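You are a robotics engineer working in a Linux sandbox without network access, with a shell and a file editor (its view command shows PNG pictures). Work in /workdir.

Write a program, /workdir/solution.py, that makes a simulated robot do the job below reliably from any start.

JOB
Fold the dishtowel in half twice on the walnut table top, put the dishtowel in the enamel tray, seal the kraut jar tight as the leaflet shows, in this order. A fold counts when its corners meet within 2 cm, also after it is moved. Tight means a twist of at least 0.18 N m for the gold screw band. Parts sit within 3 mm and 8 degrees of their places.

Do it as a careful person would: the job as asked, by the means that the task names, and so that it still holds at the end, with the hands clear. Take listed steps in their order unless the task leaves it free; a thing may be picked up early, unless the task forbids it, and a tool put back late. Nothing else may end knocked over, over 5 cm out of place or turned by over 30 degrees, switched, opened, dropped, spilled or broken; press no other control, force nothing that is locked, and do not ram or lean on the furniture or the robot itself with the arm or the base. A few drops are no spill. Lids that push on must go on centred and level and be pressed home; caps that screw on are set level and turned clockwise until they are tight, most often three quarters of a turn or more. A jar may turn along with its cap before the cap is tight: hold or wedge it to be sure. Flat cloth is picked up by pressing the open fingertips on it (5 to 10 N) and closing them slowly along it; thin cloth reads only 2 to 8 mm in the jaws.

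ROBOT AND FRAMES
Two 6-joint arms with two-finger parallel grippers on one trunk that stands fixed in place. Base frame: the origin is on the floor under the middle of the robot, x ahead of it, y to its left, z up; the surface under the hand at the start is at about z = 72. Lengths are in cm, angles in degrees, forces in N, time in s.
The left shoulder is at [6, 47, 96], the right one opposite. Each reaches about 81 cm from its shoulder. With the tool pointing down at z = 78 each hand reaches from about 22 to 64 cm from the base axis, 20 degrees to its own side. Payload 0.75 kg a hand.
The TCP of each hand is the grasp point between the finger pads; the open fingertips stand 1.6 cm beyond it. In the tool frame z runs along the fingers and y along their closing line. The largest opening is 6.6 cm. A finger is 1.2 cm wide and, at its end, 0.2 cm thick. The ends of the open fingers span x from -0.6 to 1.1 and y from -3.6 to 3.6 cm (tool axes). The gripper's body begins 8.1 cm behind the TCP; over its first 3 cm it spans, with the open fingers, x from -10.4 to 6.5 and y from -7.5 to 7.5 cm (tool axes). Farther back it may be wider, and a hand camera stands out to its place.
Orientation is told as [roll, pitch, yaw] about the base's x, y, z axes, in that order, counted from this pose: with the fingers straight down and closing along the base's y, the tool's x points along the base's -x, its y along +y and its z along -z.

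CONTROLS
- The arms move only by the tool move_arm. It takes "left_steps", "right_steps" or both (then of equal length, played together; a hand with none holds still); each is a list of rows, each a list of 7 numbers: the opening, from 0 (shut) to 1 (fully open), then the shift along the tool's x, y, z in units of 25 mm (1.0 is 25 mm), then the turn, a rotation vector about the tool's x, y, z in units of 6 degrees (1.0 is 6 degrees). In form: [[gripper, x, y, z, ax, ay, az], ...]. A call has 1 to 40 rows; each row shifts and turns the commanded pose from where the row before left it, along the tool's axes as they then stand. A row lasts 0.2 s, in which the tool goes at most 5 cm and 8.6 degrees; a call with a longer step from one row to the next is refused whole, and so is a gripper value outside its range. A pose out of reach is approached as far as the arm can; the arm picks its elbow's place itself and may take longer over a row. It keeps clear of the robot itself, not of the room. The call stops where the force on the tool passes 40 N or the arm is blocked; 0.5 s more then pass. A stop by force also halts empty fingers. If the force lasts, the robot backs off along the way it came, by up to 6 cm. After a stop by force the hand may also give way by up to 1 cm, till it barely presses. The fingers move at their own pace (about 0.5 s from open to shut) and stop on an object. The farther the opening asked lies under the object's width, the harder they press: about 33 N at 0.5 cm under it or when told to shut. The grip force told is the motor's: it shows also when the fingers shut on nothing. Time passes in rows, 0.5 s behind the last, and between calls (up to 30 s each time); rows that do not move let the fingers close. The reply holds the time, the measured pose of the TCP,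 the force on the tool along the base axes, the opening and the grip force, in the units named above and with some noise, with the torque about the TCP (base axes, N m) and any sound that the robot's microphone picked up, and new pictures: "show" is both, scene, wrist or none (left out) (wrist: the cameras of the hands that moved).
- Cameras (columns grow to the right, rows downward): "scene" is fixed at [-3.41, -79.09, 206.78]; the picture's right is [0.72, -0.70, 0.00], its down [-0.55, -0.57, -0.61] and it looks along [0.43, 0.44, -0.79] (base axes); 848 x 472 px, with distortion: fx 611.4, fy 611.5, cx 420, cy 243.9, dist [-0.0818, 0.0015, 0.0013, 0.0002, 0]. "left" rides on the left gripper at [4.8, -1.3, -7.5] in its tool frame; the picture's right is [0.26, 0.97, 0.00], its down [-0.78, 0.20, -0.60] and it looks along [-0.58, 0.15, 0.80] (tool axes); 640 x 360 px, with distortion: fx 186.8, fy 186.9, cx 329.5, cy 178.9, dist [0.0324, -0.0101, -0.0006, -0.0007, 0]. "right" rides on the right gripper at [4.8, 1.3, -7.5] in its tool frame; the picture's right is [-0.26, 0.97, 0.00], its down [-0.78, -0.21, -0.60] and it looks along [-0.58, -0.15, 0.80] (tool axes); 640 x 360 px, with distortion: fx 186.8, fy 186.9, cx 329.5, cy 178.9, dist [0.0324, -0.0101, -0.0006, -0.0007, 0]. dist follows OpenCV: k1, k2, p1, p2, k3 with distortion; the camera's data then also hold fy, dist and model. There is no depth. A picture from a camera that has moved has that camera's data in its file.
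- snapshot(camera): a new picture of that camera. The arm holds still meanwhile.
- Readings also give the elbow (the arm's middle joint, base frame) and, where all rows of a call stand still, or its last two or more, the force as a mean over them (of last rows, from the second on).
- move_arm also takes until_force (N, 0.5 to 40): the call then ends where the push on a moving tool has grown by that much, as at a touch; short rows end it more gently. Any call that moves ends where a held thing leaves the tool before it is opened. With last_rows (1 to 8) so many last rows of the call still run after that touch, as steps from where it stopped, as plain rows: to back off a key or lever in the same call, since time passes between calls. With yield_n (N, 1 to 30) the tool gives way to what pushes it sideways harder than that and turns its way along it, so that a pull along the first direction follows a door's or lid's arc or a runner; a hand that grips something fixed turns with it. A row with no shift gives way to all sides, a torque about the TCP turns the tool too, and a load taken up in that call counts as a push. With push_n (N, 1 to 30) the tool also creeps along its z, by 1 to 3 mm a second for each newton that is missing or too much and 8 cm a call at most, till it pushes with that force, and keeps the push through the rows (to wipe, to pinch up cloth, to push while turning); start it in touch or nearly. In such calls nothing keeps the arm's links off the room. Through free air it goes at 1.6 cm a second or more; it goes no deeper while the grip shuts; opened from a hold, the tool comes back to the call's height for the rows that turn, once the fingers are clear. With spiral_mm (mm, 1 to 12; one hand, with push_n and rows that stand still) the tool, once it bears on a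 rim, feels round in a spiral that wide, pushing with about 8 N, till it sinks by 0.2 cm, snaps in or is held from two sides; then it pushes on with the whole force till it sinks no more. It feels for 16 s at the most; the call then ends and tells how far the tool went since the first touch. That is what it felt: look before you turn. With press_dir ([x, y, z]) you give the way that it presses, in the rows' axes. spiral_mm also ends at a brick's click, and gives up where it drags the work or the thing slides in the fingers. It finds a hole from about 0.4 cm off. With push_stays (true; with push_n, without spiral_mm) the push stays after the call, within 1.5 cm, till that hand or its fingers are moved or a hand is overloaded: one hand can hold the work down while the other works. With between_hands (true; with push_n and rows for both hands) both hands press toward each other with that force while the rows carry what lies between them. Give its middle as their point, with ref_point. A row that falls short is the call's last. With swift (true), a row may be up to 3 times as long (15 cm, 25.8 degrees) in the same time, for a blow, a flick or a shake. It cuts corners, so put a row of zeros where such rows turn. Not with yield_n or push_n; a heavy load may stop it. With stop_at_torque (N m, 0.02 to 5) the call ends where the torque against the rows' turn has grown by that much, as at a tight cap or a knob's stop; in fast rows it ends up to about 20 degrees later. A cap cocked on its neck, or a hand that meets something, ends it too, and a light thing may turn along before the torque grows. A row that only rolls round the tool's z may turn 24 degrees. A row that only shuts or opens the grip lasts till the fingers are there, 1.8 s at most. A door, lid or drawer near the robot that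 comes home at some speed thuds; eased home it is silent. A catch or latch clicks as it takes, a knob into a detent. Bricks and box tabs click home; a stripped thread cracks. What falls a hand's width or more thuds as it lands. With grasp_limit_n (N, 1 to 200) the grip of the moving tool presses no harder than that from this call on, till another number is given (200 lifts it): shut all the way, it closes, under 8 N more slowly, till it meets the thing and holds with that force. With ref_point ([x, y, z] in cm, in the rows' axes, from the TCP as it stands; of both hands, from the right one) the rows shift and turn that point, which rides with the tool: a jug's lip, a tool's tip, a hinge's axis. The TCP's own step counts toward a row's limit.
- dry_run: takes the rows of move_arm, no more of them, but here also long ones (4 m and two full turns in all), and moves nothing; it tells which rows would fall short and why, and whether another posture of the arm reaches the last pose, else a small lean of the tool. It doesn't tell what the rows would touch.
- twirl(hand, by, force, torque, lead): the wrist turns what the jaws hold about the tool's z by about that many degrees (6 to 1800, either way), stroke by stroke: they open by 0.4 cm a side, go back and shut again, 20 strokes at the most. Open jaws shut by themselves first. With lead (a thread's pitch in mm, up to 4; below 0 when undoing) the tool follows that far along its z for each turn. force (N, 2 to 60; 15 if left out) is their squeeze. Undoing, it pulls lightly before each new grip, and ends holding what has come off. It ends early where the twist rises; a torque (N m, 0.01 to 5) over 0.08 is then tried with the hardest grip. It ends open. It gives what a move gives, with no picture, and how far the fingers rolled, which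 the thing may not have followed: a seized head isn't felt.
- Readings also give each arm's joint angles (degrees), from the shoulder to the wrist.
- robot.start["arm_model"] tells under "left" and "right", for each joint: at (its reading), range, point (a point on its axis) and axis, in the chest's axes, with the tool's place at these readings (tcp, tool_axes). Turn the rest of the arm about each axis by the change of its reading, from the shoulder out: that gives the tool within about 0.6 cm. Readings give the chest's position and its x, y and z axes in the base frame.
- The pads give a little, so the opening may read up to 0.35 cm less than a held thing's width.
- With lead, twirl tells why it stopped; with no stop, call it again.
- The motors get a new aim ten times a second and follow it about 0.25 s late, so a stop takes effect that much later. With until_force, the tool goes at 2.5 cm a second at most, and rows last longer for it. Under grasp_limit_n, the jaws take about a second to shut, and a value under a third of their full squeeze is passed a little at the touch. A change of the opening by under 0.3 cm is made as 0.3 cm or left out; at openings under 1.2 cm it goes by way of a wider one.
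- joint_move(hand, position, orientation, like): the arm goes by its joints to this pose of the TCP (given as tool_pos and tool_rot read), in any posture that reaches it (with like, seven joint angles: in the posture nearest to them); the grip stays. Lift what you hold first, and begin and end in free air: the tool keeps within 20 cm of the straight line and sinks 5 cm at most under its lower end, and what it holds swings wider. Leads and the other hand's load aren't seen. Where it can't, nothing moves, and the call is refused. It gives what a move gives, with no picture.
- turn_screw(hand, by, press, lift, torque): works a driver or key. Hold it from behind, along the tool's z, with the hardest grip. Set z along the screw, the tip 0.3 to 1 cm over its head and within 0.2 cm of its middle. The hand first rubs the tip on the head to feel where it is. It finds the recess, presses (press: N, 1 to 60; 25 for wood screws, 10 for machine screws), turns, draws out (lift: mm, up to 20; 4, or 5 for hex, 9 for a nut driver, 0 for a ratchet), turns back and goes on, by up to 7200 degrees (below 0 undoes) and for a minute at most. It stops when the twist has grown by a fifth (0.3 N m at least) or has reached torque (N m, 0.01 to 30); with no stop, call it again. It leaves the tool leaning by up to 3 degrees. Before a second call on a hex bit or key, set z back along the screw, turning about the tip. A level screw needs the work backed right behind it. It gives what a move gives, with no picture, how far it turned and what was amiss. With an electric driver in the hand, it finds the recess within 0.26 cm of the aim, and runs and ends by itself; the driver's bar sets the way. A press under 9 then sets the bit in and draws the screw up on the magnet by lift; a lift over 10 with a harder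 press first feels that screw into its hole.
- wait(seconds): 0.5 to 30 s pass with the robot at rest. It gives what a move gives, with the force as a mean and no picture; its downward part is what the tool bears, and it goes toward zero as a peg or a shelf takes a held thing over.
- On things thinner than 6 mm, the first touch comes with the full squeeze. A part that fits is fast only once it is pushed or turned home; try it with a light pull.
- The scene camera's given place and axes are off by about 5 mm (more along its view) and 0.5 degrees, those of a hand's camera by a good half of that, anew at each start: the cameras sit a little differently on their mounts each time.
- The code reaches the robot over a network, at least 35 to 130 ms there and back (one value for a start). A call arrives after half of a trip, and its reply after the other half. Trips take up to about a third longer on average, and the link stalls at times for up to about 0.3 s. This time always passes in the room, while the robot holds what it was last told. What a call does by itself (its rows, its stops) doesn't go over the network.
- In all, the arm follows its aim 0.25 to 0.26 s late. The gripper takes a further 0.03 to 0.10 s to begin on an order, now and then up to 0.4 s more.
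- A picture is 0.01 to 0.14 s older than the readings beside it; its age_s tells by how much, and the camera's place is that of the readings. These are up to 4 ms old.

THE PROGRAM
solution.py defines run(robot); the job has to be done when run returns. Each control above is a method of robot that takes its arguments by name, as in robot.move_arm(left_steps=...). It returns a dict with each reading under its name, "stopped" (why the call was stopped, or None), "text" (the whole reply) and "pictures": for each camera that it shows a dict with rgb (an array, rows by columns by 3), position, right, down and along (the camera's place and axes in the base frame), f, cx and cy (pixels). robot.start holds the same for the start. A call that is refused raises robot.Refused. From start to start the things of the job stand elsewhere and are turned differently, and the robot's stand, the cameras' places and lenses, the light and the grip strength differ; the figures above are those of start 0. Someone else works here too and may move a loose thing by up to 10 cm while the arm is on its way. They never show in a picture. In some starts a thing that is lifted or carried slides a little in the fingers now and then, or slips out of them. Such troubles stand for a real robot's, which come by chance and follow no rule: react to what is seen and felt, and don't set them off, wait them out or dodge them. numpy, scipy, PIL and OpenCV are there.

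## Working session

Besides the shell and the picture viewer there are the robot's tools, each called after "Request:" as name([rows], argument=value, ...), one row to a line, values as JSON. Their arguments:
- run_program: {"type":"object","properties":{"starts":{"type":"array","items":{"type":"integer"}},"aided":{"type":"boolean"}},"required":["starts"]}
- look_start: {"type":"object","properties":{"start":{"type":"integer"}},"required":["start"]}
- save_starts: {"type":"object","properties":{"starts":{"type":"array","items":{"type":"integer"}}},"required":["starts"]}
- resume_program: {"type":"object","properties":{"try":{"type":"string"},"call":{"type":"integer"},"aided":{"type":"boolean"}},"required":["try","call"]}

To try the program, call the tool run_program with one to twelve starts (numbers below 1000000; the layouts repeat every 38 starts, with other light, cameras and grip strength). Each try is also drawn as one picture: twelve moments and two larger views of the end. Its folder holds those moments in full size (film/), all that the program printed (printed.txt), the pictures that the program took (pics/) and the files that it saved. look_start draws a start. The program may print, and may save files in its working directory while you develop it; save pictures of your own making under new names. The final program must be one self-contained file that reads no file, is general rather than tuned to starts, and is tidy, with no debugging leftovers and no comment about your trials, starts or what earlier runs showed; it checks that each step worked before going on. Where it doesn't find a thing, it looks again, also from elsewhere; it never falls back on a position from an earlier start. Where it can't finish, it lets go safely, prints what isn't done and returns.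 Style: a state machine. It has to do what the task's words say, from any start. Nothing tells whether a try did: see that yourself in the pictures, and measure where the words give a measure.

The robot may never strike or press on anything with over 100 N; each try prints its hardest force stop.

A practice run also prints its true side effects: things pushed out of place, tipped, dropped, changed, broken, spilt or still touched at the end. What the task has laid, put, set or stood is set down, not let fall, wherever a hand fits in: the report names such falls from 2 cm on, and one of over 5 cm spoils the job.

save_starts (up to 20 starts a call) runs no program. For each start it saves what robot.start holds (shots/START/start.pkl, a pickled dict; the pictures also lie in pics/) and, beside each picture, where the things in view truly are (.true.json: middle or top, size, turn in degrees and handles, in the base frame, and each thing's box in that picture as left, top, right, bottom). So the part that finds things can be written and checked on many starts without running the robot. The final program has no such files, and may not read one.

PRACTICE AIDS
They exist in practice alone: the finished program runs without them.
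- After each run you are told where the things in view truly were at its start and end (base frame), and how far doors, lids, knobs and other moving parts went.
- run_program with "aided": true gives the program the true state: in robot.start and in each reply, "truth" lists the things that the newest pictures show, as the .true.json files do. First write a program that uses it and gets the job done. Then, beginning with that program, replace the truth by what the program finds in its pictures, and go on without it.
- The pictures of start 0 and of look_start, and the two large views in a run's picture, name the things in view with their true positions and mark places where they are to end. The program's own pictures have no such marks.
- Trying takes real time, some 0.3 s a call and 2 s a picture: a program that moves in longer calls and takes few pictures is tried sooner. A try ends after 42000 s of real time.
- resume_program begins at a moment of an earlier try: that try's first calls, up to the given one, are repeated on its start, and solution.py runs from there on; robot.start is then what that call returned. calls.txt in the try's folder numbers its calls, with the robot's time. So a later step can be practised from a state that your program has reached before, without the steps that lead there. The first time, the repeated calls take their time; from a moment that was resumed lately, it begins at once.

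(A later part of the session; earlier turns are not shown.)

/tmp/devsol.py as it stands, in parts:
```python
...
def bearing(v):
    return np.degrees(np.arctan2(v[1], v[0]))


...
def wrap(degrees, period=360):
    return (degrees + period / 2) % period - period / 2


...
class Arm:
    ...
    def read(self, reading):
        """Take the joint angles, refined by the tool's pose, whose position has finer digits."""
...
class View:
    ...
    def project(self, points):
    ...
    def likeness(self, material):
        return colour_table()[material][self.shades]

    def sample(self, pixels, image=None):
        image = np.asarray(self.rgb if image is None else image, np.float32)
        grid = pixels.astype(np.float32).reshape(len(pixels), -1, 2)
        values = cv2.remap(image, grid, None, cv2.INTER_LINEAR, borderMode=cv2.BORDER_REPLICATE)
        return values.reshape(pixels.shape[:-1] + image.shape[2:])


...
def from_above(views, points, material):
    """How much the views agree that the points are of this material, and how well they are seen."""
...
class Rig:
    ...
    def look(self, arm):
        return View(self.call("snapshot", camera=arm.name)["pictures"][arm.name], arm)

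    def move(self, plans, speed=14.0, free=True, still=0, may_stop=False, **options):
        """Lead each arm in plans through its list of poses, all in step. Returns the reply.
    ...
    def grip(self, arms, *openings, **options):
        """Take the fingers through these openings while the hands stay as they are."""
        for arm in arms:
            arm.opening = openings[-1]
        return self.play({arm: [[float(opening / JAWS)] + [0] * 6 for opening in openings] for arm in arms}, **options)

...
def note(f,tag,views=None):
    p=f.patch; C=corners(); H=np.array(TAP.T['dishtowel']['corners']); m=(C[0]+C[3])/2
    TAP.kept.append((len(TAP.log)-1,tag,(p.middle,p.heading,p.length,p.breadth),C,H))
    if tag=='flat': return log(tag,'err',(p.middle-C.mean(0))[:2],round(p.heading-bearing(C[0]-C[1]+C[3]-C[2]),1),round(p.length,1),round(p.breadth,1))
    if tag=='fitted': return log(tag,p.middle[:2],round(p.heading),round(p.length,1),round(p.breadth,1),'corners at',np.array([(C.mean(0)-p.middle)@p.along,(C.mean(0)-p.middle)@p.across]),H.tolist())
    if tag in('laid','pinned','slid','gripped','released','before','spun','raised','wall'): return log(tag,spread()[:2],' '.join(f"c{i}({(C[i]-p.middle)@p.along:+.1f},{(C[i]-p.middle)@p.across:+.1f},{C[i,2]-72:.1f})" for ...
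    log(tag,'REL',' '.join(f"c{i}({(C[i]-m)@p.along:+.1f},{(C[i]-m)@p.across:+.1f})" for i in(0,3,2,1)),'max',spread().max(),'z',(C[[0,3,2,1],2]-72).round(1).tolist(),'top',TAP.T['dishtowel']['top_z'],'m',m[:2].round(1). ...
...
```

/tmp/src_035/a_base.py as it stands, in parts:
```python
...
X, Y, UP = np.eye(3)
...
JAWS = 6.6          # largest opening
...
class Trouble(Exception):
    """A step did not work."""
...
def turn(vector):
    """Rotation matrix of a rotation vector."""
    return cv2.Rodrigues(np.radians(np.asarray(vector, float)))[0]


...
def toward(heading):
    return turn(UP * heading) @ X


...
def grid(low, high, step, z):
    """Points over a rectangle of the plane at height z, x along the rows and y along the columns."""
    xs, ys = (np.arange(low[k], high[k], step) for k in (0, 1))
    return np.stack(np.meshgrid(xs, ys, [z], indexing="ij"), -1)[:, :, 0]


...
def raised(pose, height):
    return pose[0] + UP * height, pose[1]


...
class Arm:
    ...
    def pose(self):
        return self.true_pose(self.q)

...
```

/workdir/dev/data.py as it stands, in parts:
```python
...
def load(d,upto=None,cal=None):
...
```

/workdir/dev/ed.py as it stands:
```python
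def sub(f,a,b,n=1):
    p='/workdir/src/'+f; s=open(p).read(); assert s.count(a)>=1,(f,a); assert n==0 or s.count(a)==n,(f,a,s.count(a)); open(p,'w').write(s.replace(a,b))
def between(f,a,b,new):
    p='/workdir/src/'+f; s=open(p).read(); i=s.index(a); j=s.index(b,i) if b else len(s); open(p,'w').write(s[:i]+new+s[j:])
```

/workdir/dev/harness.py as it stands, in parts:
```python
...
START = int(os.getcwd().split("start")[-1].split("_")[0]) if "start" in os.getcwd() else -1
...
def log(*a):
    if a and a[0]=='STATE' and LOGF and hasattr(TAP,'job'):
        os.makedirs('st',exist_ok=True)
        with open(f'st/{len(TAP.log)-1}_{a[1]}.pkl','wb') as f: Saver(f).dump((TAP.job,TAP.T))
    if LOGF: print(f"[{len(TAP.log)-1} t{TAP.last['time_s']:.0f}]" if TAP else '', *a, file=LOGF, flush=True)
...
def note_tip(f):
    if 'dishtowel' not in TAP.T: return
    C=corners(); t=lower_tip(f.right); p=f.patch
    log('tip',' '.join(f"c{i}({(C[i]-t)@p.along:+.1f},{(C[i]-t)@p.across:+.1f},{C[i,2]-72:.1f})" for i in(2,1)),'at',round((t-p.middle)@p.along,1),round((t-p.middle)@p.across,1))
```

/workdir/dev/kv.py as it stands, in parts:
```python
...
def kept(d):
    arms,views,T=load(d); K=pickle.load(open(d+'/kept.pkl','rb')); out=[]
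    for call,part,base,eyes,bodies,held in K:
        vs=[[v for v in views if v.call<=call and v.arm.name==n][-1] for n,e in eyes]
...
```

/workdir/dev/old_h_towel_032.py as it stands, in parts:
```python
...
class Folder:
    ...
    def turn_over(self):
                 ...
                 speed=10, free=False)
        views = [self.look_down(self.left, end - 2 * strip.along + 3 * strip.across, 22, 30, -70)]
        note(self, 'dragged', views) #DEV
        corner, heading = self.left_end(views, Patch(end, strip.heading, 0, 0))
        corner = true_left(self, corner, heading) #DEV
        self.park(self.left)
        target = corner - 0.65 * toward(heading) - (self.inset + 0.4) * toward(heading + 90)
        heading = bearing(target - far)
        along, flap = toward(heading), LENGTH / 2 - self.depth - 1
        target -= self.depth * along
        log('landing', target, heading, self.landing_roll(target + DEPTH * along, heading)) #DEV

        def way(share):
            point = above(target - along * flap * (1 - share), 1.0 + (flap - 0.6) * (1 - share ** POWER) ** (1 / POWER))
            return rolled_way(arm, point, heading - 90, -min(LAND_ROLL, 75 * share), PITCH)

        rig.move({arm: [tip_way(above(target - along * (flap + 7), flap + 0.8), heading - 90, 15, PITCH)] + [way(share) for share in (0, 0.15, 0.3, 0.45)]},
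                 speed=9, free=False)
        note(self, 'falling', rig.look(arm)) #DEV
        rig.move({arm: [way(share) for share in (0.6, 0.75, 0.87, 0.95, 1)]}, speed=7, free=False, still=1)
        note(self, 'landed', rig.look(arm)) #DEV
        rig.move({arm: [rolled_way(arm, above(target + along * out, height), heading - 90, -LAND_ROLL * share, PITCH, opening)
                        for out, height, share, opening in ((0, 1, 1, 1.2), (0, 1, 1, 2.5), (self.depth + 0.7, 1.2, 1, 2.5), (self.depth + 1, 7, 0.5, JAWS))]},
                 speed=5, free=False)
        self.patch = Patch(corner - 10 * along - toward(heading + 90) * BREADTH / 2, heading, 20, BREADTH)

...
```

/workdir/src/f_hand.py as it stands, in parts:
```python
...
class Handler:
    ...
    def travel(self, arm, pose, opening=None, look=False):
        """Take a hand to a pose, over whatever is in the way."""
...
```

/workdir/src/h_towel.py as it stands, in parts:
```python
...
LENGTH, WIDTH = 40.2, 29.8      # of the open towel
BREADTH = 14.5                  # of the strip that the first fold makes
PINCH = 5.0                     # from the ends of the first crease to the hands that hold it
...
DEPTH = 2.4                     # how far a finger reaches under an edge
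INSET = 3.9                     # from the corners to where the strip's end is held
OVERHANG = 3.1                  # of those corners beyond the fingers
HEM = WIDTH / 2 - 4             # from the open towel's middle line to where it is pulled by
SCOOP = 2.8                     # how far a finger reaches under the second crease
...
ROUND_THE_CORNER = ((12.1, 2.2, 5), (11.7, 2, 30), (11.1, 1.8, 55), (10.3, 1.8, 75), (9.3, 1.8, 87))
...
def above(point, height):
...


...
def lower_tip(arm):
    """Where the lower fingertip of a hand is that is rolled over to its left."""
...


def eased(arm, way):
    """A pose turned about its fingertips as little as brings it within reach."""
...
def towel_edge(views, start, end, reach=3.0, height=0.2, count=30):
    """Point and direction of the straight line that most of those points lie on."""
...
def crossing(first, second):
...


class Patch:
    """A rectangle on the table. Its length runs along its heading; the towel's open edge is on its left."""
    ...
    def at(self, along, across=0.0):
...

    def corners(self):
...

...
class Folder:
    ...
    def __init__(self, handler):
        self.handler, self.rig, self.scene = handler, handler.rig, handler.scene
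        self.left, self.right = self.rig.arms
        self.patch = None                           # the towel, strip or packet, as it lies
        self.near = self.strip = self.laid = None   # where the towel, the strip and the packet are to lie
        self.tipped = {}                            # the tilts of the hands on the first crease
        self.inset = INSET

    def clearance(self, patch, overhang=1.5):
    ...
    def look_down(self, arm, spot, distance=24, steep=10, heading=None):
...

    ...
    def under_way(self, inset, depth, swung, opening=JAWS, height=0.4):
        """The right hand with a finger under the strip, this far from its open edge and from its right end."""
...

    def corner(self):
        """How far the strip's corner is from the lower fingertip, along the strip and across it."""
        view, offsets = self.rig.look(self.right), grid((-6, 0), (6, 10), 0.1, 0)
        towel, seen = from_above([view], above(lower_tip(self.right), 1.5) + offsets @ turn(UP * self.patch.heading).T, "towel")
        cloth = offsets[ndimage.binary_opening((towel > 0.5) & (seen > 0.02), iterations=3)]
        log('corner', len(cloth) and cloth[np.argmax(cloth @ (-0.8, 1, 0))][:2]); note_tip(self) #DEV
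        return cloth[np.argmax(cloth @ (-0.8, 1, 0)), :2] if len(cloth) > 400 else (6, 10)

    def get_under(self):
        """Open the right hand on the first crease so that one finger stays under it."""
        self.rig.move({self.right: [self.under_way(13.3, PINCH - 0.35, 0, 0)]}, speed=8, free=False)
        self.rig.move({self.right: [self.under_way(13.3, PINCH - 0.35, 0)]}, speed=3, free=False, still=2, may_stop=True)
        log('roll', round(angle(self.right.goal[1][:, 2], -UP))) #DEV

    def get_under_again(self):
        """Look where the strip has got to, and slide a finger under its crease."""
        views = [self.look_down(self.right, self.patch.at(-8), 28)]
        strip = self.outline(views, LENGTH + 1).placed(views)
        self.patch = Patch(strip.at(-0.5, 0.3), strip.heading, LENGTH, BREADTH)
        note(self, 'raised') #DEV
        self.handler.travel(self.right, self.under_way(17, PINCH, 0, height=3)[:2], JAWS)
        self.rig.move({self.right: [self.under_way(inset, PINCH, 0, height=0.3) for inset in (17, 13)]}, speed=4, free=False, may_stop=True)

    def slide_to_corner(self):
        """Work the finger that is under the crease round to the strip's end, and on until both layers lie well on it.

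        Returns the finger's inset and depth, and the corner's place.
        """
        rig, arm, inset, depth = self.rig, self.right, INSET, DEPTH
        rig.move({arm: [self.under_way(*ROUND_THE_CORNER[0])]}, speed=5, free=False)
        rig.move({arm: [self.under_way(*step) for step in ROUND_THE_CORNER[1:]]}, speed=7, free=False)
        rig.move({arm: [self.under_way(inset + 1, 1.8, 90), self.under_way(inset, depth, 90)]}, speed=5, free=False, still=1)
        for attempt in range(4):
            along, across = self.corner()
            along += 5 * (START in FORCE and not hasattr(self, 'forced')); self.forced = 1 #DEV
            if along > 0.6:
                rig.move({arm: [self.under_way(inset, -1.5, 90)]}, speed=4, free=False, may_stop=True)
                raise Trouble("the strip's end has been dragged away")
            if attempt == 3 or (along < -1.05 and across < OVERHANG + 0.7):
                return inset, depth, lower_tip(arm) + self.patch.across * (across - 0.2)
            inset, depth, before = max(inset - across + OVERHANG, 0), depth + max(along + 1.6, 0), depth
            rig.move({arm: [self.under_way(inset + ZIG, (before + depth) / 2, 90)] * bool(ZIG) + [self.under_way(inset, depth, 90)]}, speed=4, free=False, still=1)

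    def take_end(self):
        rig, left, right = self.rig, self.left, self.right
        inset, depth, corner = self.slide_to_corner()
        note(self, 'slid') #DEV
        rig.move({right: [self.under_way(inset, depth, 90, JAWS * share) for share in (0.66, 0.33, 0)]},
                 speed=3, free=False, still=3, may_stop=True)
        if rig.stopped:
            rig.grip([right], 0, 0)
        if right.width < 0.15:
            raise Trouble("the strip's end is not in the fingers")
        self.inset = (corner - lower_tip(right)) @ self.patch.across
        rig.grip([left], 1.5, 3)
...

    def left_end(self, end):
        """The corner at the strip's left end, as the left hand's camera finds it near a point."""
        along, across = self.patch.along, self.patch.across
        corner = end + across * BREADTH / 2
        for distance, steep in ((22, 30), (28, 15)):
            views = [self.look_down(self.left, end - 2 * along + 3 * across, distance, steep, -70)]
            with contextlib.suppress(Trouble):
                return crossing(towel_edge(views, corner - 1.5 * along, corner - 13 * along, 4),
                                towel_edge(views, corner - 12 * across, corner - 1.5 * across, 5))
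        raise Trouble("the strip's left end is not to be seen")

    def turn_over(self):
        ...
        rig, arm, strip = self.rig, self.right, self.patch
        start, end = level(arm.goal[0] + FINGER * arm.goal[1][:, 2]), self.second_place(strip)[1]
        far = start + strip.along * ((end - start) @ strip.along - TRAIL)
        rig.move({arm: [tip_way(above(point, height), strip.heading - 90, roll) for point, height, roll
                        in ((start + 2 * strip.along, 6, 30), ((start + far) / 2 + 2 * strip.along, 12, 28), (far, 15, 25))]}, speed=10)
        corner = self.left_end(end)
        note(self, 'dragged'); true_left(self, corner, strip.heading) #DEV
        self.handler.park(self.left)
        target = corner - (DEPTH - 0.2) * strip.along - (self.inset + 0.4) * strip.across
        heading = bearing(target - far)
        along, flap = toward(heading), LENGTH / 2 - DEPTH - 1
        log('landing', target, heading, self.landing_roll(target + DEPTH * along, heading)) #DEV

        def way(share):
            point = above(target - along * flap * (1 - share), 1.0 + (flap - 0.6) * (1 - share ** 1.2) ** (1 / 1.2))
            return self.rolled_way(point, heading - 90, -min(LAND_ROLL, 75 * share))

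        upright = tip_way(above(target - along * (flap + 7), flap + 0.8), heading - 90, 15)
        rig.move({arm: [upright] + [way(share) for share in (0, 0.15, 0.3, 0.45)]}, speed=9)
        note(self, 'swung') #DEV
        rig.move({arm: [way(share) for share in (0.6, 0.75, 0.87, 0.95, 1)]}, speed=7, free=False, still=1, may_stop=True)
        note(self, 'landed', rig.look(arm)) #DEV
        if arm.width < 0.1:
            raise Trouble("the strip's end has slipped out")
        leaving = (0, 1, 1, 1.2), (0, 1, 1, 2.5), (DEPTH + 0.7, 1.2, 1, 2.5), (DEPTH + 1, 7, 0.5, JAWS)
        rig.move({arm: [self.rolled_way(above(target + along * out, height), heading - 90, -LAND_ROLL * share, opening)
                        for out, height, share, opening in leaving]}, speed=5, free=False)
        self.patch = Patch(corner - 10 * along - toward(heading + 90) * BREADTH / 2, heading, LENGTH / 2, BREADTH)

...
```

View /workdir/v/a.png

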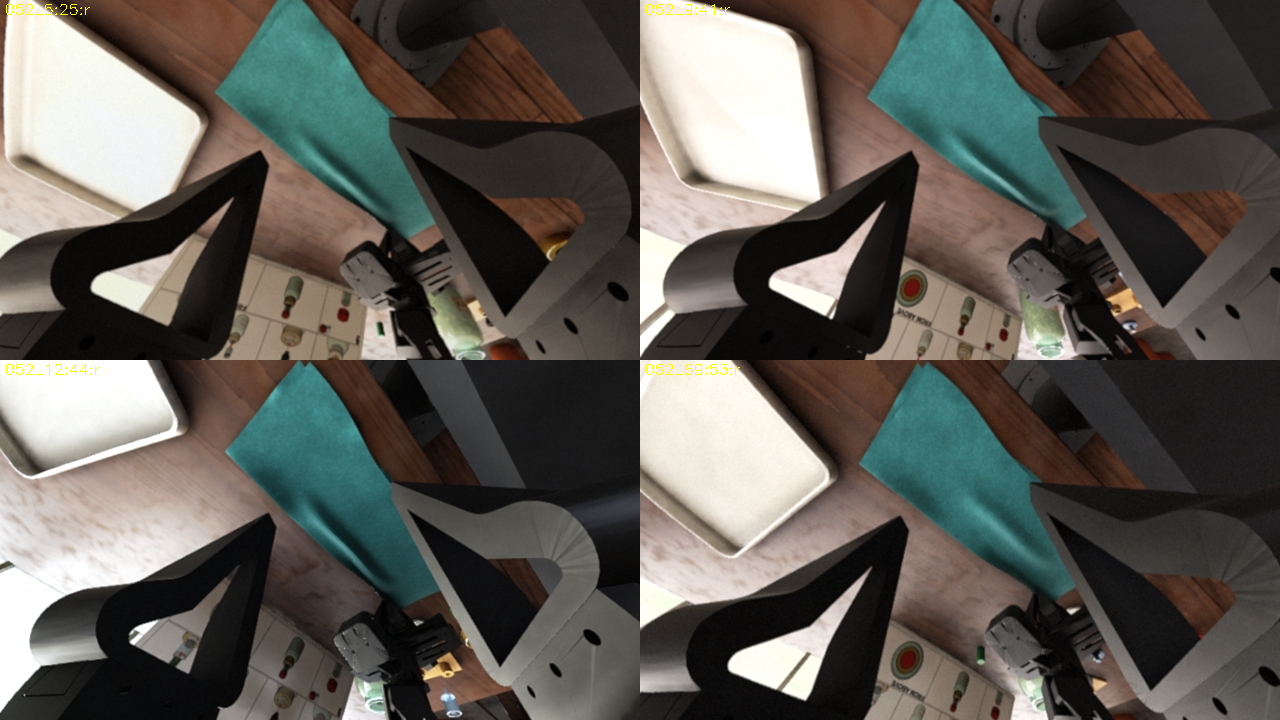

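```bash
cd /workdir; cat dev/src.py; cat > dev/rf.py <<'E'
exec(open('/workdir/dev/data.py').read())
for s,c in ((5,25),(9,41),(12,44),(69,53)):
    d=f'/workdir/runs/052_start{s}'; arms,views,T=load(d,c+1); v=[x for x in views if x.call==c][0]
    K=pickle.load(open(d+'/kept.pkl','rb')); p=Patch(*[k for k in K if k[1]=='laid'][0][2])
    co=p.corners()[0]; a,b=p.along,p.across
    cr=towel_edge([v],co+1.5*a,co+12*a,5,0.6); en=towel_edge([v],co+12*b,co+1.5*b,5,0.3)
    x=crossing(cr,en); C=np.array(v.T['towel']['own_corners'])
    op=towel_edge([v],p.corners()[3]+14*a,p.corners()[3]+3*a,5,0.2)
    print(s,'crease corner',((x-co)@a).round(1),((x-co)@b).round(1),'dir',round(bearing(cr[1])-p.heading),round(wrap(bearing(en[1])-p.heading+90)),'open',((crossing(op,en)-p.middle)@np.c_[a,b]).round(1),((C[[2,1]]-p.middle)@np.c_[a,b]).round(1).tolist())
E
OMP_NUM_THREADS=1 python3 dev/rf.py; sed -n 1,200p src/b_view.py | grep -n "def \|class " 
```

```text
import glob,pickle,sys,time,os
exec(''.join(open(f).read() for f in sorted(glob.glob('/workdir/src/[a-y]_*.py'))))
np.set_printoptions(precision=2,suppress=True,linewidth=190)
def log(*a): pass
5 crease corner 0.5 0.2 dir -2 -5 open [-18.4   8.3] [[-18.6, 6.8], [-17.6, 7.2]]
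9 crease corner 0.2 1.3 dir -6 -7 open [-18.1   9.6] [[-18.4, 8.3], [-17.1, 8.9]]
12 crease corner 0.6 0.5 dir -3 -3 open [-18.6   8.4] [[-18.4, 6.8], [-17.5, 7.5]]
69 crease corner 0.4 0.3 dir -2 -4 open [-18.6   8.5] [[-18.8, 6.8], [-18.0, 7.6]]
13:def colour_table():
15:    def tone(rgb):
31:def camera_axes(picture):
36:class View:
39:    def __init__(self, picture, arm=None):
52:    def locate(self):
59:    def mask_finger(self, tool, width, side):
64:    def mask(self, points):
69:    def project(self, points):
80:    def flow(self, points):
84:    def rays(self, pixels):
90:    def shows(self, pixels, margin=2):
96:    def tones(self):
102:    def slopes(self):
107:    def normals(self, points, tangents):
111:    def edginess(self, pixels, normals):
118:    def nearest_edges(self, pixels, normals, reach):
132:    def shades(self):
136:    def likeness(self, material):
139:    def sample(self, pixels, image=None):
146:def balance_white(arm, views):
154:def from_above(views, points, material):
165:def feature_tracks(views):
```

```bash
cd /workdir; ls /tmp/cov.pkl && OMP_NUM_THREADS=1 python3 dev/cov2.py; for d in runs/04[5]_start* runs/05[12]_start*; do echo -n "${d#runs/} "; grep "\] corner" $d/log.txt | sed 's/.*corner//' | tr -d '\n'; echo; done
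```

```text
/tmp/cov.pkl
043_0 odd
043_10  [np.float64(1.68)] [-1.5  4.9] roll 35.0 hd 91 L 1.2 R 0.1 lerr [0.4 0.7] flap [0.4 0.3]
043_18  [np.float64(1.6)] [-1.4  4.5] roll 35.0 hd 91 L 1.2 R 0.1 lerr [0.3 0.6] flap [ 0.2 -0.1]
043_2   [np.float64(1.55)] [-0.7  4.8] roll 35.0 hd 92 L 1.2 R 0.0 lerr [0.4 0.6] flap [ 0.2 -0.2]
043_20 [np.float64(1.62)]
043_22 odd
043_3   [np.float64(1.51)] [-1.5  4.6] roll 17.0 hd 92 L 1.2 R 0.1 lerr [0.3 0.2] flap [ 0.6 -0.4]
043_4   [np.float64(2.07)] [-1.8  4.7] roll 32.0 hd 91 L 1.2 R 0.3 lerr [0.4 0.7] flap [0.2 0.2]
043_5   [np.float64(1.8)] [-1.4  5. ] roll 35.0 hd 83 L 1.6 R 0.5 lerr [0.5 0.6] flap [ 0.6 -0. ]
043_8   [np.float64(1.66)] [-1.4  4.7] roll 35.0 hd 92 L 1.4 R 0.1 lerr [0.3 0.4] flap [ 0.4 -0.3]
043_9   [np.float64(1.4)] [-1.3  5.2] roll 35.0 hd 90 L 1.8 R 0.5 lerr [0.6 0.5] flap [0.6 0.4]
045_0   [np.float64(1.7)] [-1.5  4.6] roll 35.0 hd 91 L 1.4 R 0.4 lerr [0.2 0.4] flap [ 0.  -0.4]
045_14  [np.float64(1.8)] [-1.7  5.1] roll 35.0 hd 90 L 1.6 R 0.6 lerr [0.5 0.3] flap [ 0.7 -0.1]
045_20  [np.float64(0.68), np.float64(0.69)] [-0.4  4.8] roll 5.0 hd 89 L 1.4 R 0.1 lerr [-0.   0.5] flap [-0.6 -0.2]
045_22 odd
045_29  [np.float64(1.31)] [-1.1  4.8] roll 17.0 hd 91 L 1.6 R 0.5 lerr [0.7 0.5] flap [-0.  0.]
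045_3   [np.float64(1.86)] [-1.5  4.4] roll 14.0 hd 92 L 1.4 R 0.2 lerr [0.6 0. ] flap [ 0.9 -0.2]
045_34  [np.float64(2.03)] [-1.7  4.5] roll 35.0 hd 92 L 1.2 R 0.2 lerr [-0.   0.4] flap [ 0.4 -0.5]
045_4   [np.float64(1.8)] [-1.4  4.9] roll 32.0 hd 92 L 1.8 R 0.3 lerr [0.6 0.5] flap [ 0.2 -0. ]
045_5   [np.float64(1.6)] [-1.2  5.1] roll 35.0 hd 81 L 1.6 R 0.7 lerr [0.4 0.4] flap [ 0.4 -0.3]
045_6   [np.float64(1.63)] [-1.4  4.9] roll 35.0 hd 92 L 1.4 R 0.4 lerr [0.3 0.6] flap [0.1 0.6]
045_8   [np.float64(1.48), np.float64(1.45)] [-0.9  4.7] roll 35.0 hd 89 L 1.6 R 0.5 lerr [0.5 0.5] flap [-0.  -0.2]
045_9   [np.float64(1.47), np.float64(1.65)] [-1.4  4.6] roll 35.0 hd 90 L 1.4 R 0.4 lerr [0.5 0.3] flap [ 0.3 -0.2]
047_107 [np.float64(1.53), np.float64(1.71)] [-0.9  3. ] roll 35.0 hd 92 L 1.8 R 0.5 lerr [0.6 0.4] flap [ 0.6 -0.4]
047_24  [np.float64(1.89)] [-1.7  4.9] roll 26.0 hd 90 L 1.4 R 0.4 lerr [0.4 0.3] flap [ 0.5 -0.2]
047_30  [np.float64(1.84)] [-1.6  4.8] roll 20.0 hd 92 L 1.6 R 0.2 lerr [0.7 0.4] flap [0.2 0. ]
047_32  [np.float64(1.71)] [-1.4  4.4] roll 35.0 hd 91 L 1.4 R 0.2 lerr [0.4 0.4] flap [0.7 0. ]
047_49  [np.float64(1.9)] [-1.6  4.5] roll 35.0 hd 92 L 1.6 R 0.2 lerr [0.1 0.4] flap [-0.2  0.6]
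047_51  [np.float64(1.63)] [-1.4  4.1] roll 35.0 hd 92 L 1.6 R 0.4 lerr [0.4 0.2] flap [0.4 0.1]
047_68  [np.float64(2.0)] [-1.2  3. ] roll 23.0 hd 95 L 1.2 R 0.4 lerr [0.4 0.6] flap [ 0.2 -0.2]
047_69  [np.float64(1.3), np.float64(1.3)] [-1.   4.8] roll 35.0 hd 90 L 1.6 R 0.4 lerr [0.6 0.8] flap [0.4 0.3]
047_70  [np.float64(1.18), np.float64(1.21)] [-0.6  3.2] roll 35.0 hd 89 L 1.8 R 0.6 lerr [0.5 0.2] flap [ 0.1 -0.6]
047_89  [np.float64(1.88)] [-1.1  2.6] roll 35.0 hd 95 L 1.2 R 0.3 lerr [0.1 0.5] flap [-0.  -0.2]
051_107 [np.float64(1.18), np.float64(1.34)] [-0.7  3.1] roll 35.0 hd 91 L 1.8 R 0.7 lerr [0.8 0.4] flap [ 0.4 -0.1]
051_11  [np.float64(1.93)] [-1.2  3. ] roll 35.0 hd 93 L 1.4 R 0.4 lerr [0.  0.3] flap [-0.2  0.3]
051_12  [np.float64(1.14), np.float64(1.18)] [-0.2  3.2] roll 14.0 hd 91 L 1.6 R 0.1 lerr [0.7 0.3] flap [ 0.  -0.8]
051_24  [np.float64(1.93)] [-1.2  3.2] roll 29.0 hd 93 L 1.4 R 0.5 lerr [0.3 0.5] flap [-0.2 -0.2]
051_30  [np.float64(1.06), np.float64(1.02)] [-0.5  3.3] roll 23.0 hd 91 L 1.6 R 0.6 lerr [0.5 0.4] flap [-0.5 -0.7]
051_32  [np.float64(1.33), np.float64(1.33), np.float64(1.36)] [-0.  3.] roll 35.0 hd 89 L 1.8 R 0.5 lerr [0.6 0.2] flap [ 0.8 -1.4]
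051_36  [np.float64(1.87)] [-1.1  3.2] roll 35.0 hd 92 L 1.4 R 0.4 lerr [0.4 0.1] flap [ 0.2 -0.7]
051_49  [np.float64(1.81)] [-1.2  3.2] roll 35.0 hd 92 L 1.6 R 0.2 lerr [0.  0.3] flap [0.  0.4]
051_51 [np.float64(0.0), np.float64(0.01), np.float64(0.0), np.float64(0.0), np.float64(0.0), np.float64(0.0), np.float64(0.0), np.float64(0.0), np.float64(0.03), np.float64(0.0), np.float64(0.0), np.float64(0.0)]
051_69  [np.float64(1.21), np.float64(1.15)] [-0.6  3.1] roll 35.0 hd 91 L 1.8 R 0.3 lerr [0.7 0.6] flap [0.2 0.1]
051_70  [np.float64(1.31), np.float64(1.4)] [-0.7  2.9] roll 35.0 hd 90 L 2.0 R 0.9 lerr [0.5 0.1] flap [ 1.  -0.6]
051_71  [np.float64(1.51), np.float64(1.53)] [-0.8  2.9] roll 35.0 hd 91 L 1.2 R 0.3 lerr [0.3 0.5] flap [ 0.4 -0.6]
052_107 [np.float64(1.32), np.float64(2.03)] [-1.2  2.9] roll 35.0 hd 92 L 1.6 R 0.3 lerr [0.8 0.3] flap [ 1.2 -0.6]
052_12 [np.float64(1.22), np.float64(2.03), np.float64(0.0)]
052_14  [np.float64(1.82)] [-1.3  3.3] roll 35.0 hd 92 L 1.6 R 0.5 lerr [0.4 0.1] flap [ 0.8 -0.2]
052_17  [np.float64(1.7)] [-1.1  3.2] roll 35.0 hd 94 L 1.2 R 0.4 lerr [-0.3  0. ] flap [-0.1 -0.5]
052_30  [np.float64(1.96)] [-1.2  2.9] roll 23.0 hd 95 L 1.2 R 0.1 lerr [0.4 0.4] flap [ 0.4 -0. ]
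052_32  [np.float64(1.23), np.float64(1.8)] [-1.1  3.1] roll 35.0 hd 89 L 2.0 R 0.5 lerr [0.7 0. ] flap [ 1.2 -0.7]
052_5 [np.float64(1.66)]
052_51  [np.float64(0.05), np.float64(1.24), np.float64(2.19)] [-1.4  2.7] roll 35.0 hd 92 L 1.6 R 0.3 lerr [0.3 0.2] flap [ 1.2 -0.4]
052_69 [np.float64(1.34), np.float64(2.02), np.float64(2.45), np.float64(0.0)]
052_70  [np.float64(1.24), np.float64(2.03), np.float64(2.83), np.float64(3.97)] [-1.9  2.9] roll 35.0 hd 92 L 1.8 R 0.4 lerr [0.6 0.1] flap [ 3.2 -1.4]
052_8   [np.float64(2.02)] [-1.3  3.2] roll 35.0 hd 92 L 1.0 R 0.1 lerr [0.  0.4] flap [ 0.6 -1. ]
052_9 [np.float64(1.35)]
045_start0  [-1.5  4.6]
045_start14  [-1.7  5.1]
045_start20  [-0.5  6.5] [-0.4  4.8]
045_start22  [-1.4  4.4]
045_start29  [-1.1  4.8]
045_start3  [-1.5  4.4]
045_start34  [-1.7  4.5]
045_start4  [-1.4  4.9]
045_start5  [-1.2  5.1]
045_start6  [-1.4  4.9]
045_start8  [-1.   5.8] [-0.9  4.7]
045_start9  [-1.5  5.5] [-1.4  4.6]
051_start107  [-0.9  4.7] [-0.7  3.1]
051_start11  [-1.2  3. ]
051_start12  [-0.7  4.1] [-0.2  3.2]
051_start24  [-1.2  3.2]
051_start30  [-0.8  5.6] [-0.5  3.3]
051_start32  [-1.  4.] [-0.1  3.6] [-0.  3.]
051_start36  [-1.1  3.2]
051_start49  [-1.2  3.2]
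051_start51  [1.1 6.8] [1.6 6.2] [1.4 6.8] [2.4 6.6] [1.5 6.7] [2.5 6.6] [1.4 6.7] [2.3 6.6] [1.1 6.9] [2.  6.7] [1.6 6.7] [2.6 6.6]
051_start69  [-0.8  4.6] [-0.6  3.1]
051_start70  [-0.8  3.9] [-0.7  2.9]
051_start71  [-0.9  3.8] [-0.8  2.9]
052_start107  [-1.   3.9] [-1.2  2.9]
052_start12  [-0.9  4.6] [-0.3  3.3] [2.3 3.2]
052_start14  [-1.3  3.3]
052_start17  [-1.1  3.2]
052_start30  [-1.2  2.9]
052_start32  [-0.9  4.1] [-1.1  3.1]
052_start5  [-1.   3.7]
052_start51  [-0.4  5.1] [-0.8  3.2] [-1.4  2.7]
052_start69  [-1.   4.5] [-0.5  3.3] [-0.7  2.5] [2.8 3.6]
052_start70  [-0.9  4.4] [-0.4  3.4] [-0.8  2.5] [-1.9  2.9]
052_start8  [-1.3  3.2]
052_start9  [-1.   4.7]
```

```bash
cd /workdir; cat > /tmp/e1.py <<'E'
exec(open('/workdir/dev/ed.py').read())
f='h_towel.py'
sub(f,"INSET = 3.9                     # from","INSET = 4.8                     # from")
sub(f,"OVERHANG = 3.1                  # of","OVERHANG = 4.0                  # of")
sub(f,"        self.inset = INSET\n","        self.inset, self.depth = INSET, DEPTH       # from the strip's corner to the fingertip under its end\n")
between(f,"    def corner(self):","    def get_under(self):",'''    def sight_end(self):
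        """From the lower fingertip to the strip's corner, along and across the strip, and how far cloth covers that finger."""
        view, offsets = self.rig.look(self.right), grid((-6, 0), (6, 10), 0.1, 0)
        towel, seen = from_above([view], above(lower_tip(self.right), 1.5) + offsets @ turn(UP * self.patch.heading).T, "towel")
        cloth = offsets[ndimage.binary_opening((towel > 0.5) & (seen > 0.02), iterations=3)]
        pad = lower_tip(self.right) + grid((-0.3, 0), (0.61, 6), 0.1, 0) @ [X, -UP, Y] @ self.right.pose[1].T
        cover = 0.1 * np.sum(view.sample(view.project(pad), view.likeness("towel")) > 0.4, 1).mean()
        log('corner', len(cloth) and cloth[np.argmax(cloth @ (-0.8, 1, 0))][:2], round(cover, 2)); note_tip(self) #DEV
        return *(cloth[np.argmax(cloth @ (-0.8, 1, 0)), :2] if len(cloth) > 400 else (6, 10)), cover

''')
between(f,"    def get_under_again(self):","    def left_end(self, end):",'''    def get_under_again(self):
        """Look where the strip's right end has got to, and slide a finger under the crease there."""
        strip, views = self.patch, [self.look_down(self.right, self.patch.at(-8), 28)]
        corner, along, across = strip.corners()[0], strip.along, strip.across
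        shift = crossing(towel_edge(views, corner + 3 * along, corner + 14 * along, 6, 0.6),
                         towel_edge(views, corner + 13 * across, corner + 3 * across, 6)) - corner
        self.patch = Patch(strip.middle + shift, strip.heading, LENGTH, BREADTH)
        note(self, 'raised') #DEV
        self.handler.travel(self.right, self.under_way(17, PINCH, 0, height=3)[:2], JAWS)
        self.rig.move({self.right: [self.under_way(inset, PINCH, 0, height=0.3) for inset in (17, 13)]}, speed=4, free=False, may_stop=True)

    def slide_to_corner(self):
        """Work the finger that is under the crease round to the strip's end, until both layers lie well on it.

        Returns the finger's inset and depth on the table, and the corner's place.
        """
        rig, arm, inset, depth, covers = self.rig, self.right, INSET, DEPTH, []
        rig.move({arm: [self.under_way(*ROUND_THE_CORNER[0])]}, speed=5, free=False)
        rig.move({arm: [self.under_way(*step) for step in ROUND_THE_CORNER[1:]]}, speed=7, free=False)
        rig.move({arm: [self.under_way(inset + 1, 1.8, 90), self.under_way(inset, depth, 90)]}, speed=5, free=False, still=1)
        while True:
            along, across, cover = self.sight_end()
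            along, cover = (5, 0) if START in FORCE and not hasattr(self, 'forced') else (along, cover); self.forced = 1 #DEV
            covers.append(cover)
            if along > 0.6 and cover < 0.3:
                rig.move({arm: [self.under_way(inset, -1.5, 90)]}, speed=4, free=False, may_stop=True)
                raise Trouble("the strip's end has been dragged off the finger")
            if len(covers) == 3 or (cover > COVER - 0.35 and across < OVERHANG + 0.7):
                self.depth = DEPTH + cover - max(covers[0], COVER - 0.25)
                return inset, depth, lower_tip(arm) + self.patch.across * across
            inset, depth = inset - np.clip(across - OVERHANG, 0, 2.5), depth + np.clip(COVER - cover, 0, 1.2)
            rig.move({arm: [self.under_way(inset, depth, 90)]}, speed=4, free=False, still=1)

    def take_end(self):
        """Grip the strip's right end, and let go of its crease."""
        rig, left, right = self.rig, self.left, self.right
        inset, depth, corner = self.slide_to_corner()
        note(self, 'slid') #DEV
        rig.move({right: [self.under_way(inset, depth, 90, JAWS * share) for share in (0.66, 0.33, 0)]},
                 speed=3, free=False, still=3, may_stop=True)
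        if rig.stopped:
            rig.grip([right], 0, 0)
        if right.width < 0.15:
            raise Trouble("the strip's end is not in the fingers")
        self.inset = (corner - lower_tip(right)) @ self.patch.across
        rig.grip([left], 1.5, 3)
        rig.move({left: [raised(left.goal, 1.5), eased(left, raised(left.goal, 4)), eased(left, (*raised(left.goal, 8), JAWS))]}, speed=10)
        note(self, 'gripped'); note_tip(self) #DEV

''')
sub(f,"corner - (DEPTH - 0.2) * strip.along - (self.inset + 0.4) * strip.across","corner - (self.depth - 0.2) * strip.along - self.inset * strip.across")
sub(f,"toward(heading), LENGTH / 2 - DEPTH - 1","toward(heading), LENGTH / 2 - self.depth - 1")
sub(f,"(DEPTH + 0.7, 1.2, 1, 2.5), (DEPTH + 1, 7, 0.5, JAWS)","(self.depth + 0.7, 1.2, 1, 2.5), (self.depth + 1, 7, 0.5, JAWS)")
sub(f,"HEM = WIDTH / 2 - 4 ","COVER = 1.5                     # how far the camera should see that end lie on the finger\nHEM = WIDTH / 2 - 4 ")
E
python3 /tmp/e1.py; cat dev/ed.py; grep -n "def grid" -A6 src/a_base.py; grep -n "outline\|corner" dev/mockj.py
```

```text
def sub(f,a,b,n=1):
    p='/workdir/src/'+f; s=open(p).read(); assert s.count(a)>=1,(f,a); assert n==0 or s.count(a)==n,(f,a,s.count(a)); open(p,'w').write(s.replace(a,b))
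def between(f,a,b,new):
    p='/workdir/src/'+f; s=open(p).read(); i=s.index(a); j=s.index(b,i) if b else len(s); open(p,'w').write(s[:i]+new+s[j:])
84:def grid(low, high, step, z):
85-    """Points over a rectangle of the plane at height z, x along the rows and y along the columns."""
86-    xs, ys = (np.arange(low[k], high[k], step) for k in (0, 1))
87-    return np.stack(np.meshgrid(xs, ys, [z], indexing="ij"), -1)[:, :, 0]
88-
89-
90-def box_distance(beyond):
17:Patch.fitted=Patch.placed=lambda s,*a:s; Folder.corner=lambda s:(-1.3,3.2) if s.__dict__.setdefault("seen",[]).append(1) or len(s.seen)>1 else (-.6,4.4); Folder.outline=lambda s,v,l:s.patch
18:def find(f,v): C=S.corners(); f.patch=Patch(C.mean(0),bearing(C[0]-C[1]+C[3]-C[2]),LENGTH,WIDTH)
```

```bash
cd /workdir; cat > /tmp/e1.py <<'E'
exec(open('/workdir/dev/ed.py').read())
f='h_towel.py'
between(f,"        view, offsets = self.rig.look(self.right), grid((-6, 0)","        cover = 0.1",'''        view, tip, axes = self.rig.look(self.right), lower_tip(self.right), self.right.pose[1]
        offsets = grid((-6, 0), (6, 10), 0.1, 0)
        towel, seen = from_above([view], above(tip, 1.5) + offsets @ turn(UP * self.patch.heading).T, "towel")
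        cloth = offsets[ndimage.binary_opening((towel > 0.5) & (seen > 0.02), iterations=3)]
        pad = tip + np.arange(-0.3, 0.61, 0.1)[:, None, None] * axes[:, 0] - np.arange(0, 6, 0.1)[:, None] * axes[:, 2]
''')
E
python3 /tmp/e1.py; sed -i 's/Folder.corner=lambda s:(-1.3,3.2) if \(.*\) else (-.6,4.4);/Folder.sight_end=lambda s:(-1.3,4.2,1.6) if \1 else (-.6,5.4,.9);/' dev/mockj.py; awk '/inspected bung/{p=1} p' runs/051_start71/log.txt | grep -v "STATE\|side \|locate\|still there\|low look\|at grasp\|gripped" | cut -c1-170 | head -150
```

```text
[312 t630] inspected bung [65.7 39.  73.2] lean 0 m0.96 err [ 0.38 -0.35  0.25] T0
[320 t644] load [ 0.65 -0.02  2.87] [-0.25 -0.   -0.97] merit 0.55 w 1.53 bung [65.6 39.  74.5] lean 0 m0.55 err [ 0.42 -0.38  0.18] T1
[324 t651] load [ 0.62 -0.04  2.88] [-0.25 -0.   -0.97] merit 0.37 w 1.53 bung [40.2 11.2 87.2] lean 1 m0.37 err [ 0.21 -0.26  0.18] T1
[329 t657] over [0.02 0.02 0.32] [-6.5  6.8 -4.2] [-0.1  0. ] z13.5 T1
[330 t659] down [ 0.05 -0.11 -0.06] [ 0.32 -0.07  1.76] [-0.1 -0.1] z13.1 T1
[331 t663] stir 0.25 [-0.05  0.17 -0.17] [1.1 0.2 0.8] [-0.2  0.1] z13.0 T1
[332 t667] stir 0.33 [-0.03 -0.12 -0.1 ] [-1.5  1.5  1.3] [-0.1 -0.1] z13.1 T0
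[333 t671] stir 0.40 [-0.03  0.1  -0.16] [-4.4  6.  -1.5] [-0.1  0. ] z13.0 T0
[334 t676] stir 0.47 [-0.04 -0.05 -0.14] [-2.   1.5  0.8] [-0.1 -0.1] z13.0 T0
[335 t680] stir 0.55 [ 0.2  -0.11 -0.09] [ 5.8 -5.8  2.5] [0.1 0. ] z13.1 T2
[336 t684] stir 0.62 [-0.15 -0.03 -0.09] [ 1.1 -2.   2. ] [-0.3  0.1] z13.1 T3
[337 t688] stir 0.70 [ 0.18 -0.05  0.02] [-3.7  5.1  0.4] [0. 0.] z13.2 T4
[337 t688] TROUBLE insert the bung does not go in 
[345 t700] load [ 0.6  -0.04  2.85] [-0.25 -0.   -0.97] merit 0.41 w 1.53 bung [39.9 11.6 87. ] lean 0 m0.41 err [ 0.33 -0.3   0.02] T4
[350 t706] over [-0.01 -0.07  0.28] [ 5.4 -4.9 -0.5] [-0.2  0. ] z13.4 T4
[351 t707] down [-0.05  0.03 -0.08] [ 4.08 -4.75  3.08] [-0.2  0.1] z13.1 T4
[352 t711] stir 0.25 [ 0.02  0.26 -0.15] [-5.8  7.6 -0.7] [-0.1  0.3] z13.0 T4
[353 t716] stir 0.33 [ 0.08 -0.13 -0.15] [ 1.3 -1.9  1.2] [-0.1 -0.1] z13.0 T3
[354 t720] stir 0.40 [ 0.04  0.3  -0.15] [-3.5  4.5 -0.2] [-0.1  0.3] z13.0 T4
[355 t724] stir 0.47 [-0.15 -0.18 -0.13] [-1.   0.7  1.8] [-0.3 -0.2] z12.9 T8
[356 t728] stir 0.55 [ 0.1  -0.08 -0.14] [ 5.1 -5.1  0.2] [-0.1 -0.1] z13.0 T7
[357 t732] stir 0.62 [-0.06  0.16 -0.17] [ 1.4 -1.7  1.1] [-0.3  0.2] z12.9 T8
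[358 t736] stir 0.70 [-0.12 -0.2  -0.12] [-2.9  1.9  0.2] [-0.3 -0.2] z13.0 T7
[358 t736] TROUBLE insert the bung does not go in 
[366 t748] load [ 0.58 -0.04  2.84] [-0.26 -0.   -0.97] merit 0.37 w 1.53 bung [39.9 11.6 87.1] lean 0 m0.37 err [ 0.29 -0.31  0.01] T7
[371 t754] over [0.03 0.04 0.22] [ 6.5 -6.7 -0.1] [-0.2  0.1] z13.4 T7
[372 t755] down [-0.08  0.09 -0.15] [ 4.38 -5.36  3.02] [-0.3  0.1] z13.0 T6
[373 t760] stir 0.25 [-0.05  0.03 -0.19] [ 5.3 -5.8  2.3] [-0.3  0.1] z13.0 T6
[374 t764] stir 0.33 [-0.05  0.02 -0.23] [ 5.3 -5.5  1.4] [-0.2  0. ] z12.9 T6
[375 t765] sunk [-0.03  0.01 -0.23] [-3.69  5.66  0.29] [-0.2  0. ] z12.9 T6
[376 t769] stir 0.40 [ 0.03 -0.12 -0.23] [ 0.4 -0.8  1.2] [-0.2  0. ] z12.9 T8
[377 t771] sunk [-0.04  0.02 -0.23] [-4.19  5.85  1.38] [-0.3  0.1] z12.9 T8
[378 t775] stir 0.47 [-0.08  0.19 -0.2 ] [-3.9  6.1  4.5] [-0.3  0.3] z12.9 T9
[379 t776] sunk [ 0.06  0.05 -0.4 ] [ 3.75 -4.57 11.62] [-0.2  0.1] z12.7 T15
[383 t781] let go [ 0.2 -0.2] z12.2 T31
[388 t788] examined [ 0.62 -0.27  0.35] bung [40.6 11.3 85.6] lean 2 m0.54 err [ 0.56 -0.32 -0.01] T31 [ 0.2 -0.2] z12.2 T31
[388 t788] TROUBLE finish the bung does not sit right 
[389 t790] inspected bung [40.6 11.3 85.6] lean 2 m0.54 err [ 0.56 -0.32 -0.01] T31
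[397 t802] load [0.84 0.01 3.73] [-0.01  0.   -1.  ] merit 0.54 w 1.55 bung [39.5 11.5 86.5] lean 2 m0.54 err [-0.37 -0.06 -1.12] T29
[401 t806] load [ 0.8  -0.    3.77] [-0.01  0.   -1.  ] merit 0.23 w 1.55 bung [40.  11.6 87.1] lean 0 m0.23 err [-0.36 -0.04 -1.14] T29
[406 t813] over [ 0.08 -0.08  0.39] [ 3.3 -3.1 -0.6] [ 0.6 -0.3] z14.4 T29
[407 t814] down [-0.1  -0.02 -0.25] [0.1  0.19 0.71] [ 0.4 -0.2] z13.8 T29
[408 t816] sunk [-0.2   0.03 -0.71] [ 3.67 -2.96  3.08] [ 0.3 -0.2] z13.3 T29
[412 t820] let go [ 0.2 -0.2] z12.1 T25
[417 t827] examined [ 0.47 -0.21  0.27] bung [40.4 11.3 85.5] lean 1 m0.60 err [ 0.41 -0.3   0.02] T25 [ 0.2 -0.2] z12.1 T25
[420 t833]    STOP stopped in row 10 (left hand): the force on the tool passed its limit at 40 N (the readings are from after the stop); the commanded pose is now the me
[420 t833] push 22 [-0.38  0.14  0.01] [ 1.7 -2.4  4.8] [-0.1  0. ] z12.2 T1
[426 t841] examined [-0.03  0.01  0.04] bung [39.9 11.5 85.3] lean 2 m0.72 err [ 0.12 -0.2   0.19] T1 [ 0.  -0.1] z12.2 T1
[429 t850] inspected chamber [54.8 35.  74.7] lean 0 m0.72 err [ 0.34 -0.29  0.17] T0
[436 t862] load [-0.04  0.06  3.55] [ 0.02 -0.   -1.  ] merit 0.59 w 3.13 chamber [55.  35.2 76.7] lean 1 m0.59 err [ 0.4  -0.25  0.06] T0
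[440 t869] load [-0.05  0.07  3.56] [ 0.02 -0.   -1.  ] merit 0.35 w 3.13 chamber [40.  11.5 89.8] lean 1 m0.35 err [ 0.33 -0.22 -0.01] T1
[445 t875] over [0.03 0.01 0.17] [ 6.5 -7.5  0.2] [-0.2 -0.1] z14.4 T1
[446 t876] down [ 0.06  0.03 -0.23] [ 5.24 -4.    8.99] [-0.1  0. ] z13.9 T2
[450 t881] over [-0.1  -0.1   0.26] [ 2.7 -3.2 -1.6] [-0.3 -0.1] z14.4 T3
[451 t883] down [-0.2  -0.06 -0.51] [-0.5   1.03  9.8 ] [-0.4 -0.1] z13.7 T4
[452 t884] sunk [ 0.05 -0.13 -0.93] [ 12.09 -10.51  12.39] [-0.1 -0.2] z13.4 T14
[454 t884] load [0.78 0.11 2.79] [-0.27 -0.   -0.96] merit 0.39 w 3.13 chamber [39.8 11.4 88.5] lean 16 m0.39 err [ 0.12 -0.05  0.19] T14
[454 t884] TROUBLE insert the chamber does not go in 
[462 t896] load [0.76 0.13 2.81] [-0.28 -0.   -0.96] merit 0.29 w 3.09 chamber [39.9 11.6 89.8] lean 0 m0.29 err [ 0.08 -0.09  0.07] T1
[467 t902] over [-0.09  0.07  0.33] [-4.6  6.9 -4.1] [-0.1 -0.1] z14.5 T1
[468 t904] down [ 0.11 -0.21 -0.12] [-0.29 -1.2  11.6 ] [ 0.  -0.3] z14.0 T0
[470 t906] over [-0.07  0.11  0.28] [-2.8  3.4 -3.4] [-0.1  0. ] z14.4 T1
[471 t907] down [-0.08  0.04 -0.9 ] [ 2.1  -2.14  5.46] [-0.1 -0.1] z13.3 T0
[472 t909] sunk [-0.06  0.07 -1.31] [ 5.53 -4.05  4.64] [-0.1 -0.1] z12.8 T0
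[474 t909] load [0.77 0.11 2.76] [-0.28 -0.01 -0.96] merit 0.32 w 3.09 chamber [39.8 11.6 87.5] lean 0 m0.32 err [ 0.06 -0.03  0.09] T0
[478 t914] let go [-0.2 -0.2] z12.2 T5
[483 t921] examined [-0.12 -0.13  0.07] chamber [39.8 11.3 87.3] lean 4 m0.57 err [ 0.15 -0.19  0.37] T5 [-0.2 -0.2] z12.2 T5
[486 t930] inspected bell [40.9 40.5 73.6] lean 0 m0.73 err [ 0.39 -0.23  0.12] T0
[496 t945] load [-0.2   0.04  3.72] [ 0.01  0.   -1.  ] merit 0.48 w 1.85 bell [41.1 40.6 75.5] lean 1 m0.48 err [ 0.37 -0.19  0.01] T0
[500 t952] load [-0.18  0.03  3.63] [ 0.02  0.   -1.  ] merit 0.41 w 1.85 bell [39.5 11.2 92.8] lean 1 m0.41 err [ 0.24 -0.2   0.05] T0
[505 t958] over [0.02 0.03 0.21] [ 1.8 -0.9 -1.8] [-0.4 -0.3] z17.9 T1
[506 t960] down [-0.07 -0.01 -0.11] [ 0.24 -1.42  1.72] [-0.5 -0.3] z17.6 T1
[507 t964] stir 0.25 [ 0.36  0.26 -0.17] [-4.6  4.3 -1.5] [-0.1  0. ] z17.5 T1
[508 t968] stir 0.33 [ 0.16  0.1  -0.12] [-2.9  1.5  1.2] [-0.1 -0.2] z17.5 T5
[509 t972] stir 0.40 [ 0.4   0.13 -0.13] [ 2.9 -2.3  2.6] [ 0.1 -0.2] z17.5 T8
[510 t976] stir 0.47 [ 0.21  0.12 -0.18] [-5.1  5.  -1.9] [ 0.  -0.2] z17.4 T11
[511 t981] stir 0.55 [ 0.35  0.05 -0.17] [ 2.1 -0.8  0.6] [ 0.2 -0.3] z17.4 T14
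[512 t985] stir 0.62 [ 0.13  0.38 -0.16] [-5.2  4.6 -0.7] [0. 0.] z17.4 T17
[513 t989] stir 0.70 [ 0.42 -0.   -0.26] [-6.3  5.7 -1.4] [ 0.4 -0.4] z17.3 T24
[513 t989] TROUBLE insert the bell does not go in 
[521 t1001] load [-0.63  0.05  4.2 ] [ 0.15  0.   -0.99] merit 0.47 w 1.85 bell [39.9 11.4 91.7] lean 7 m0.47 err [ 0.01 -0.1  -0.63] T23
[526 t1007] over [-0.03 -0.02  0.33] [-4.7  5.8 -3.2] [-0.2 -0.4] z18.5 T16
[527 t1009] down [ 0.01 -0.04 -0.24] [ 7.14 -6.67  4.43] [-0.2 -0.4] z18.0 T16
[528 t1012] sunk [ 0.29 -0.24 -1.73] [ 7.95 -7.38  8.8 ] [ 0.  -0.5] z17.2 T15
[532 t1016] let go [ 0.  -0.6] z17.2 T14
[537 t1023] examined [ 0.49 -0.48 -0.25] bell [40.3 10.9 88.3] lean 1 m0.42 err [ 0.52 -0.2  -2.72] T14 [ 0.  -0.6] z17.2 T14
[537 t1023] TROUBLE finish the bell does not sit right 
[538 t1026] inspected bell [40.3 10.9 88.3] lean 1 m0.42 err [ 0.52 -0.2  -2.72] T14
[549 t1040] TROUBLE fetch the bell is not in the fingers 
[549 t1040] inspected bell [41.2 10.7 88.3] lean 1 m0.00 err [ 1.66 -0.42 -2.6 ] T10
[559 t1058] TROUBLE fetch the bell is not in the fingers 
[559 t1058] inspected bell [40.8 11.2 88.4] lean 1 m0.00 err [ 1.23 -0.03  0.07] T6
[569 t1070] TROUBLE fetch the bell is not in the fingers 
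[569 t1070] inspected bell [40.  11.  88.4] lean 1 m0.00 err [ 0.39 -0.23  0.07] T6
[578 t1082] TROUBLE fetch the bell is not in the fingers 
```

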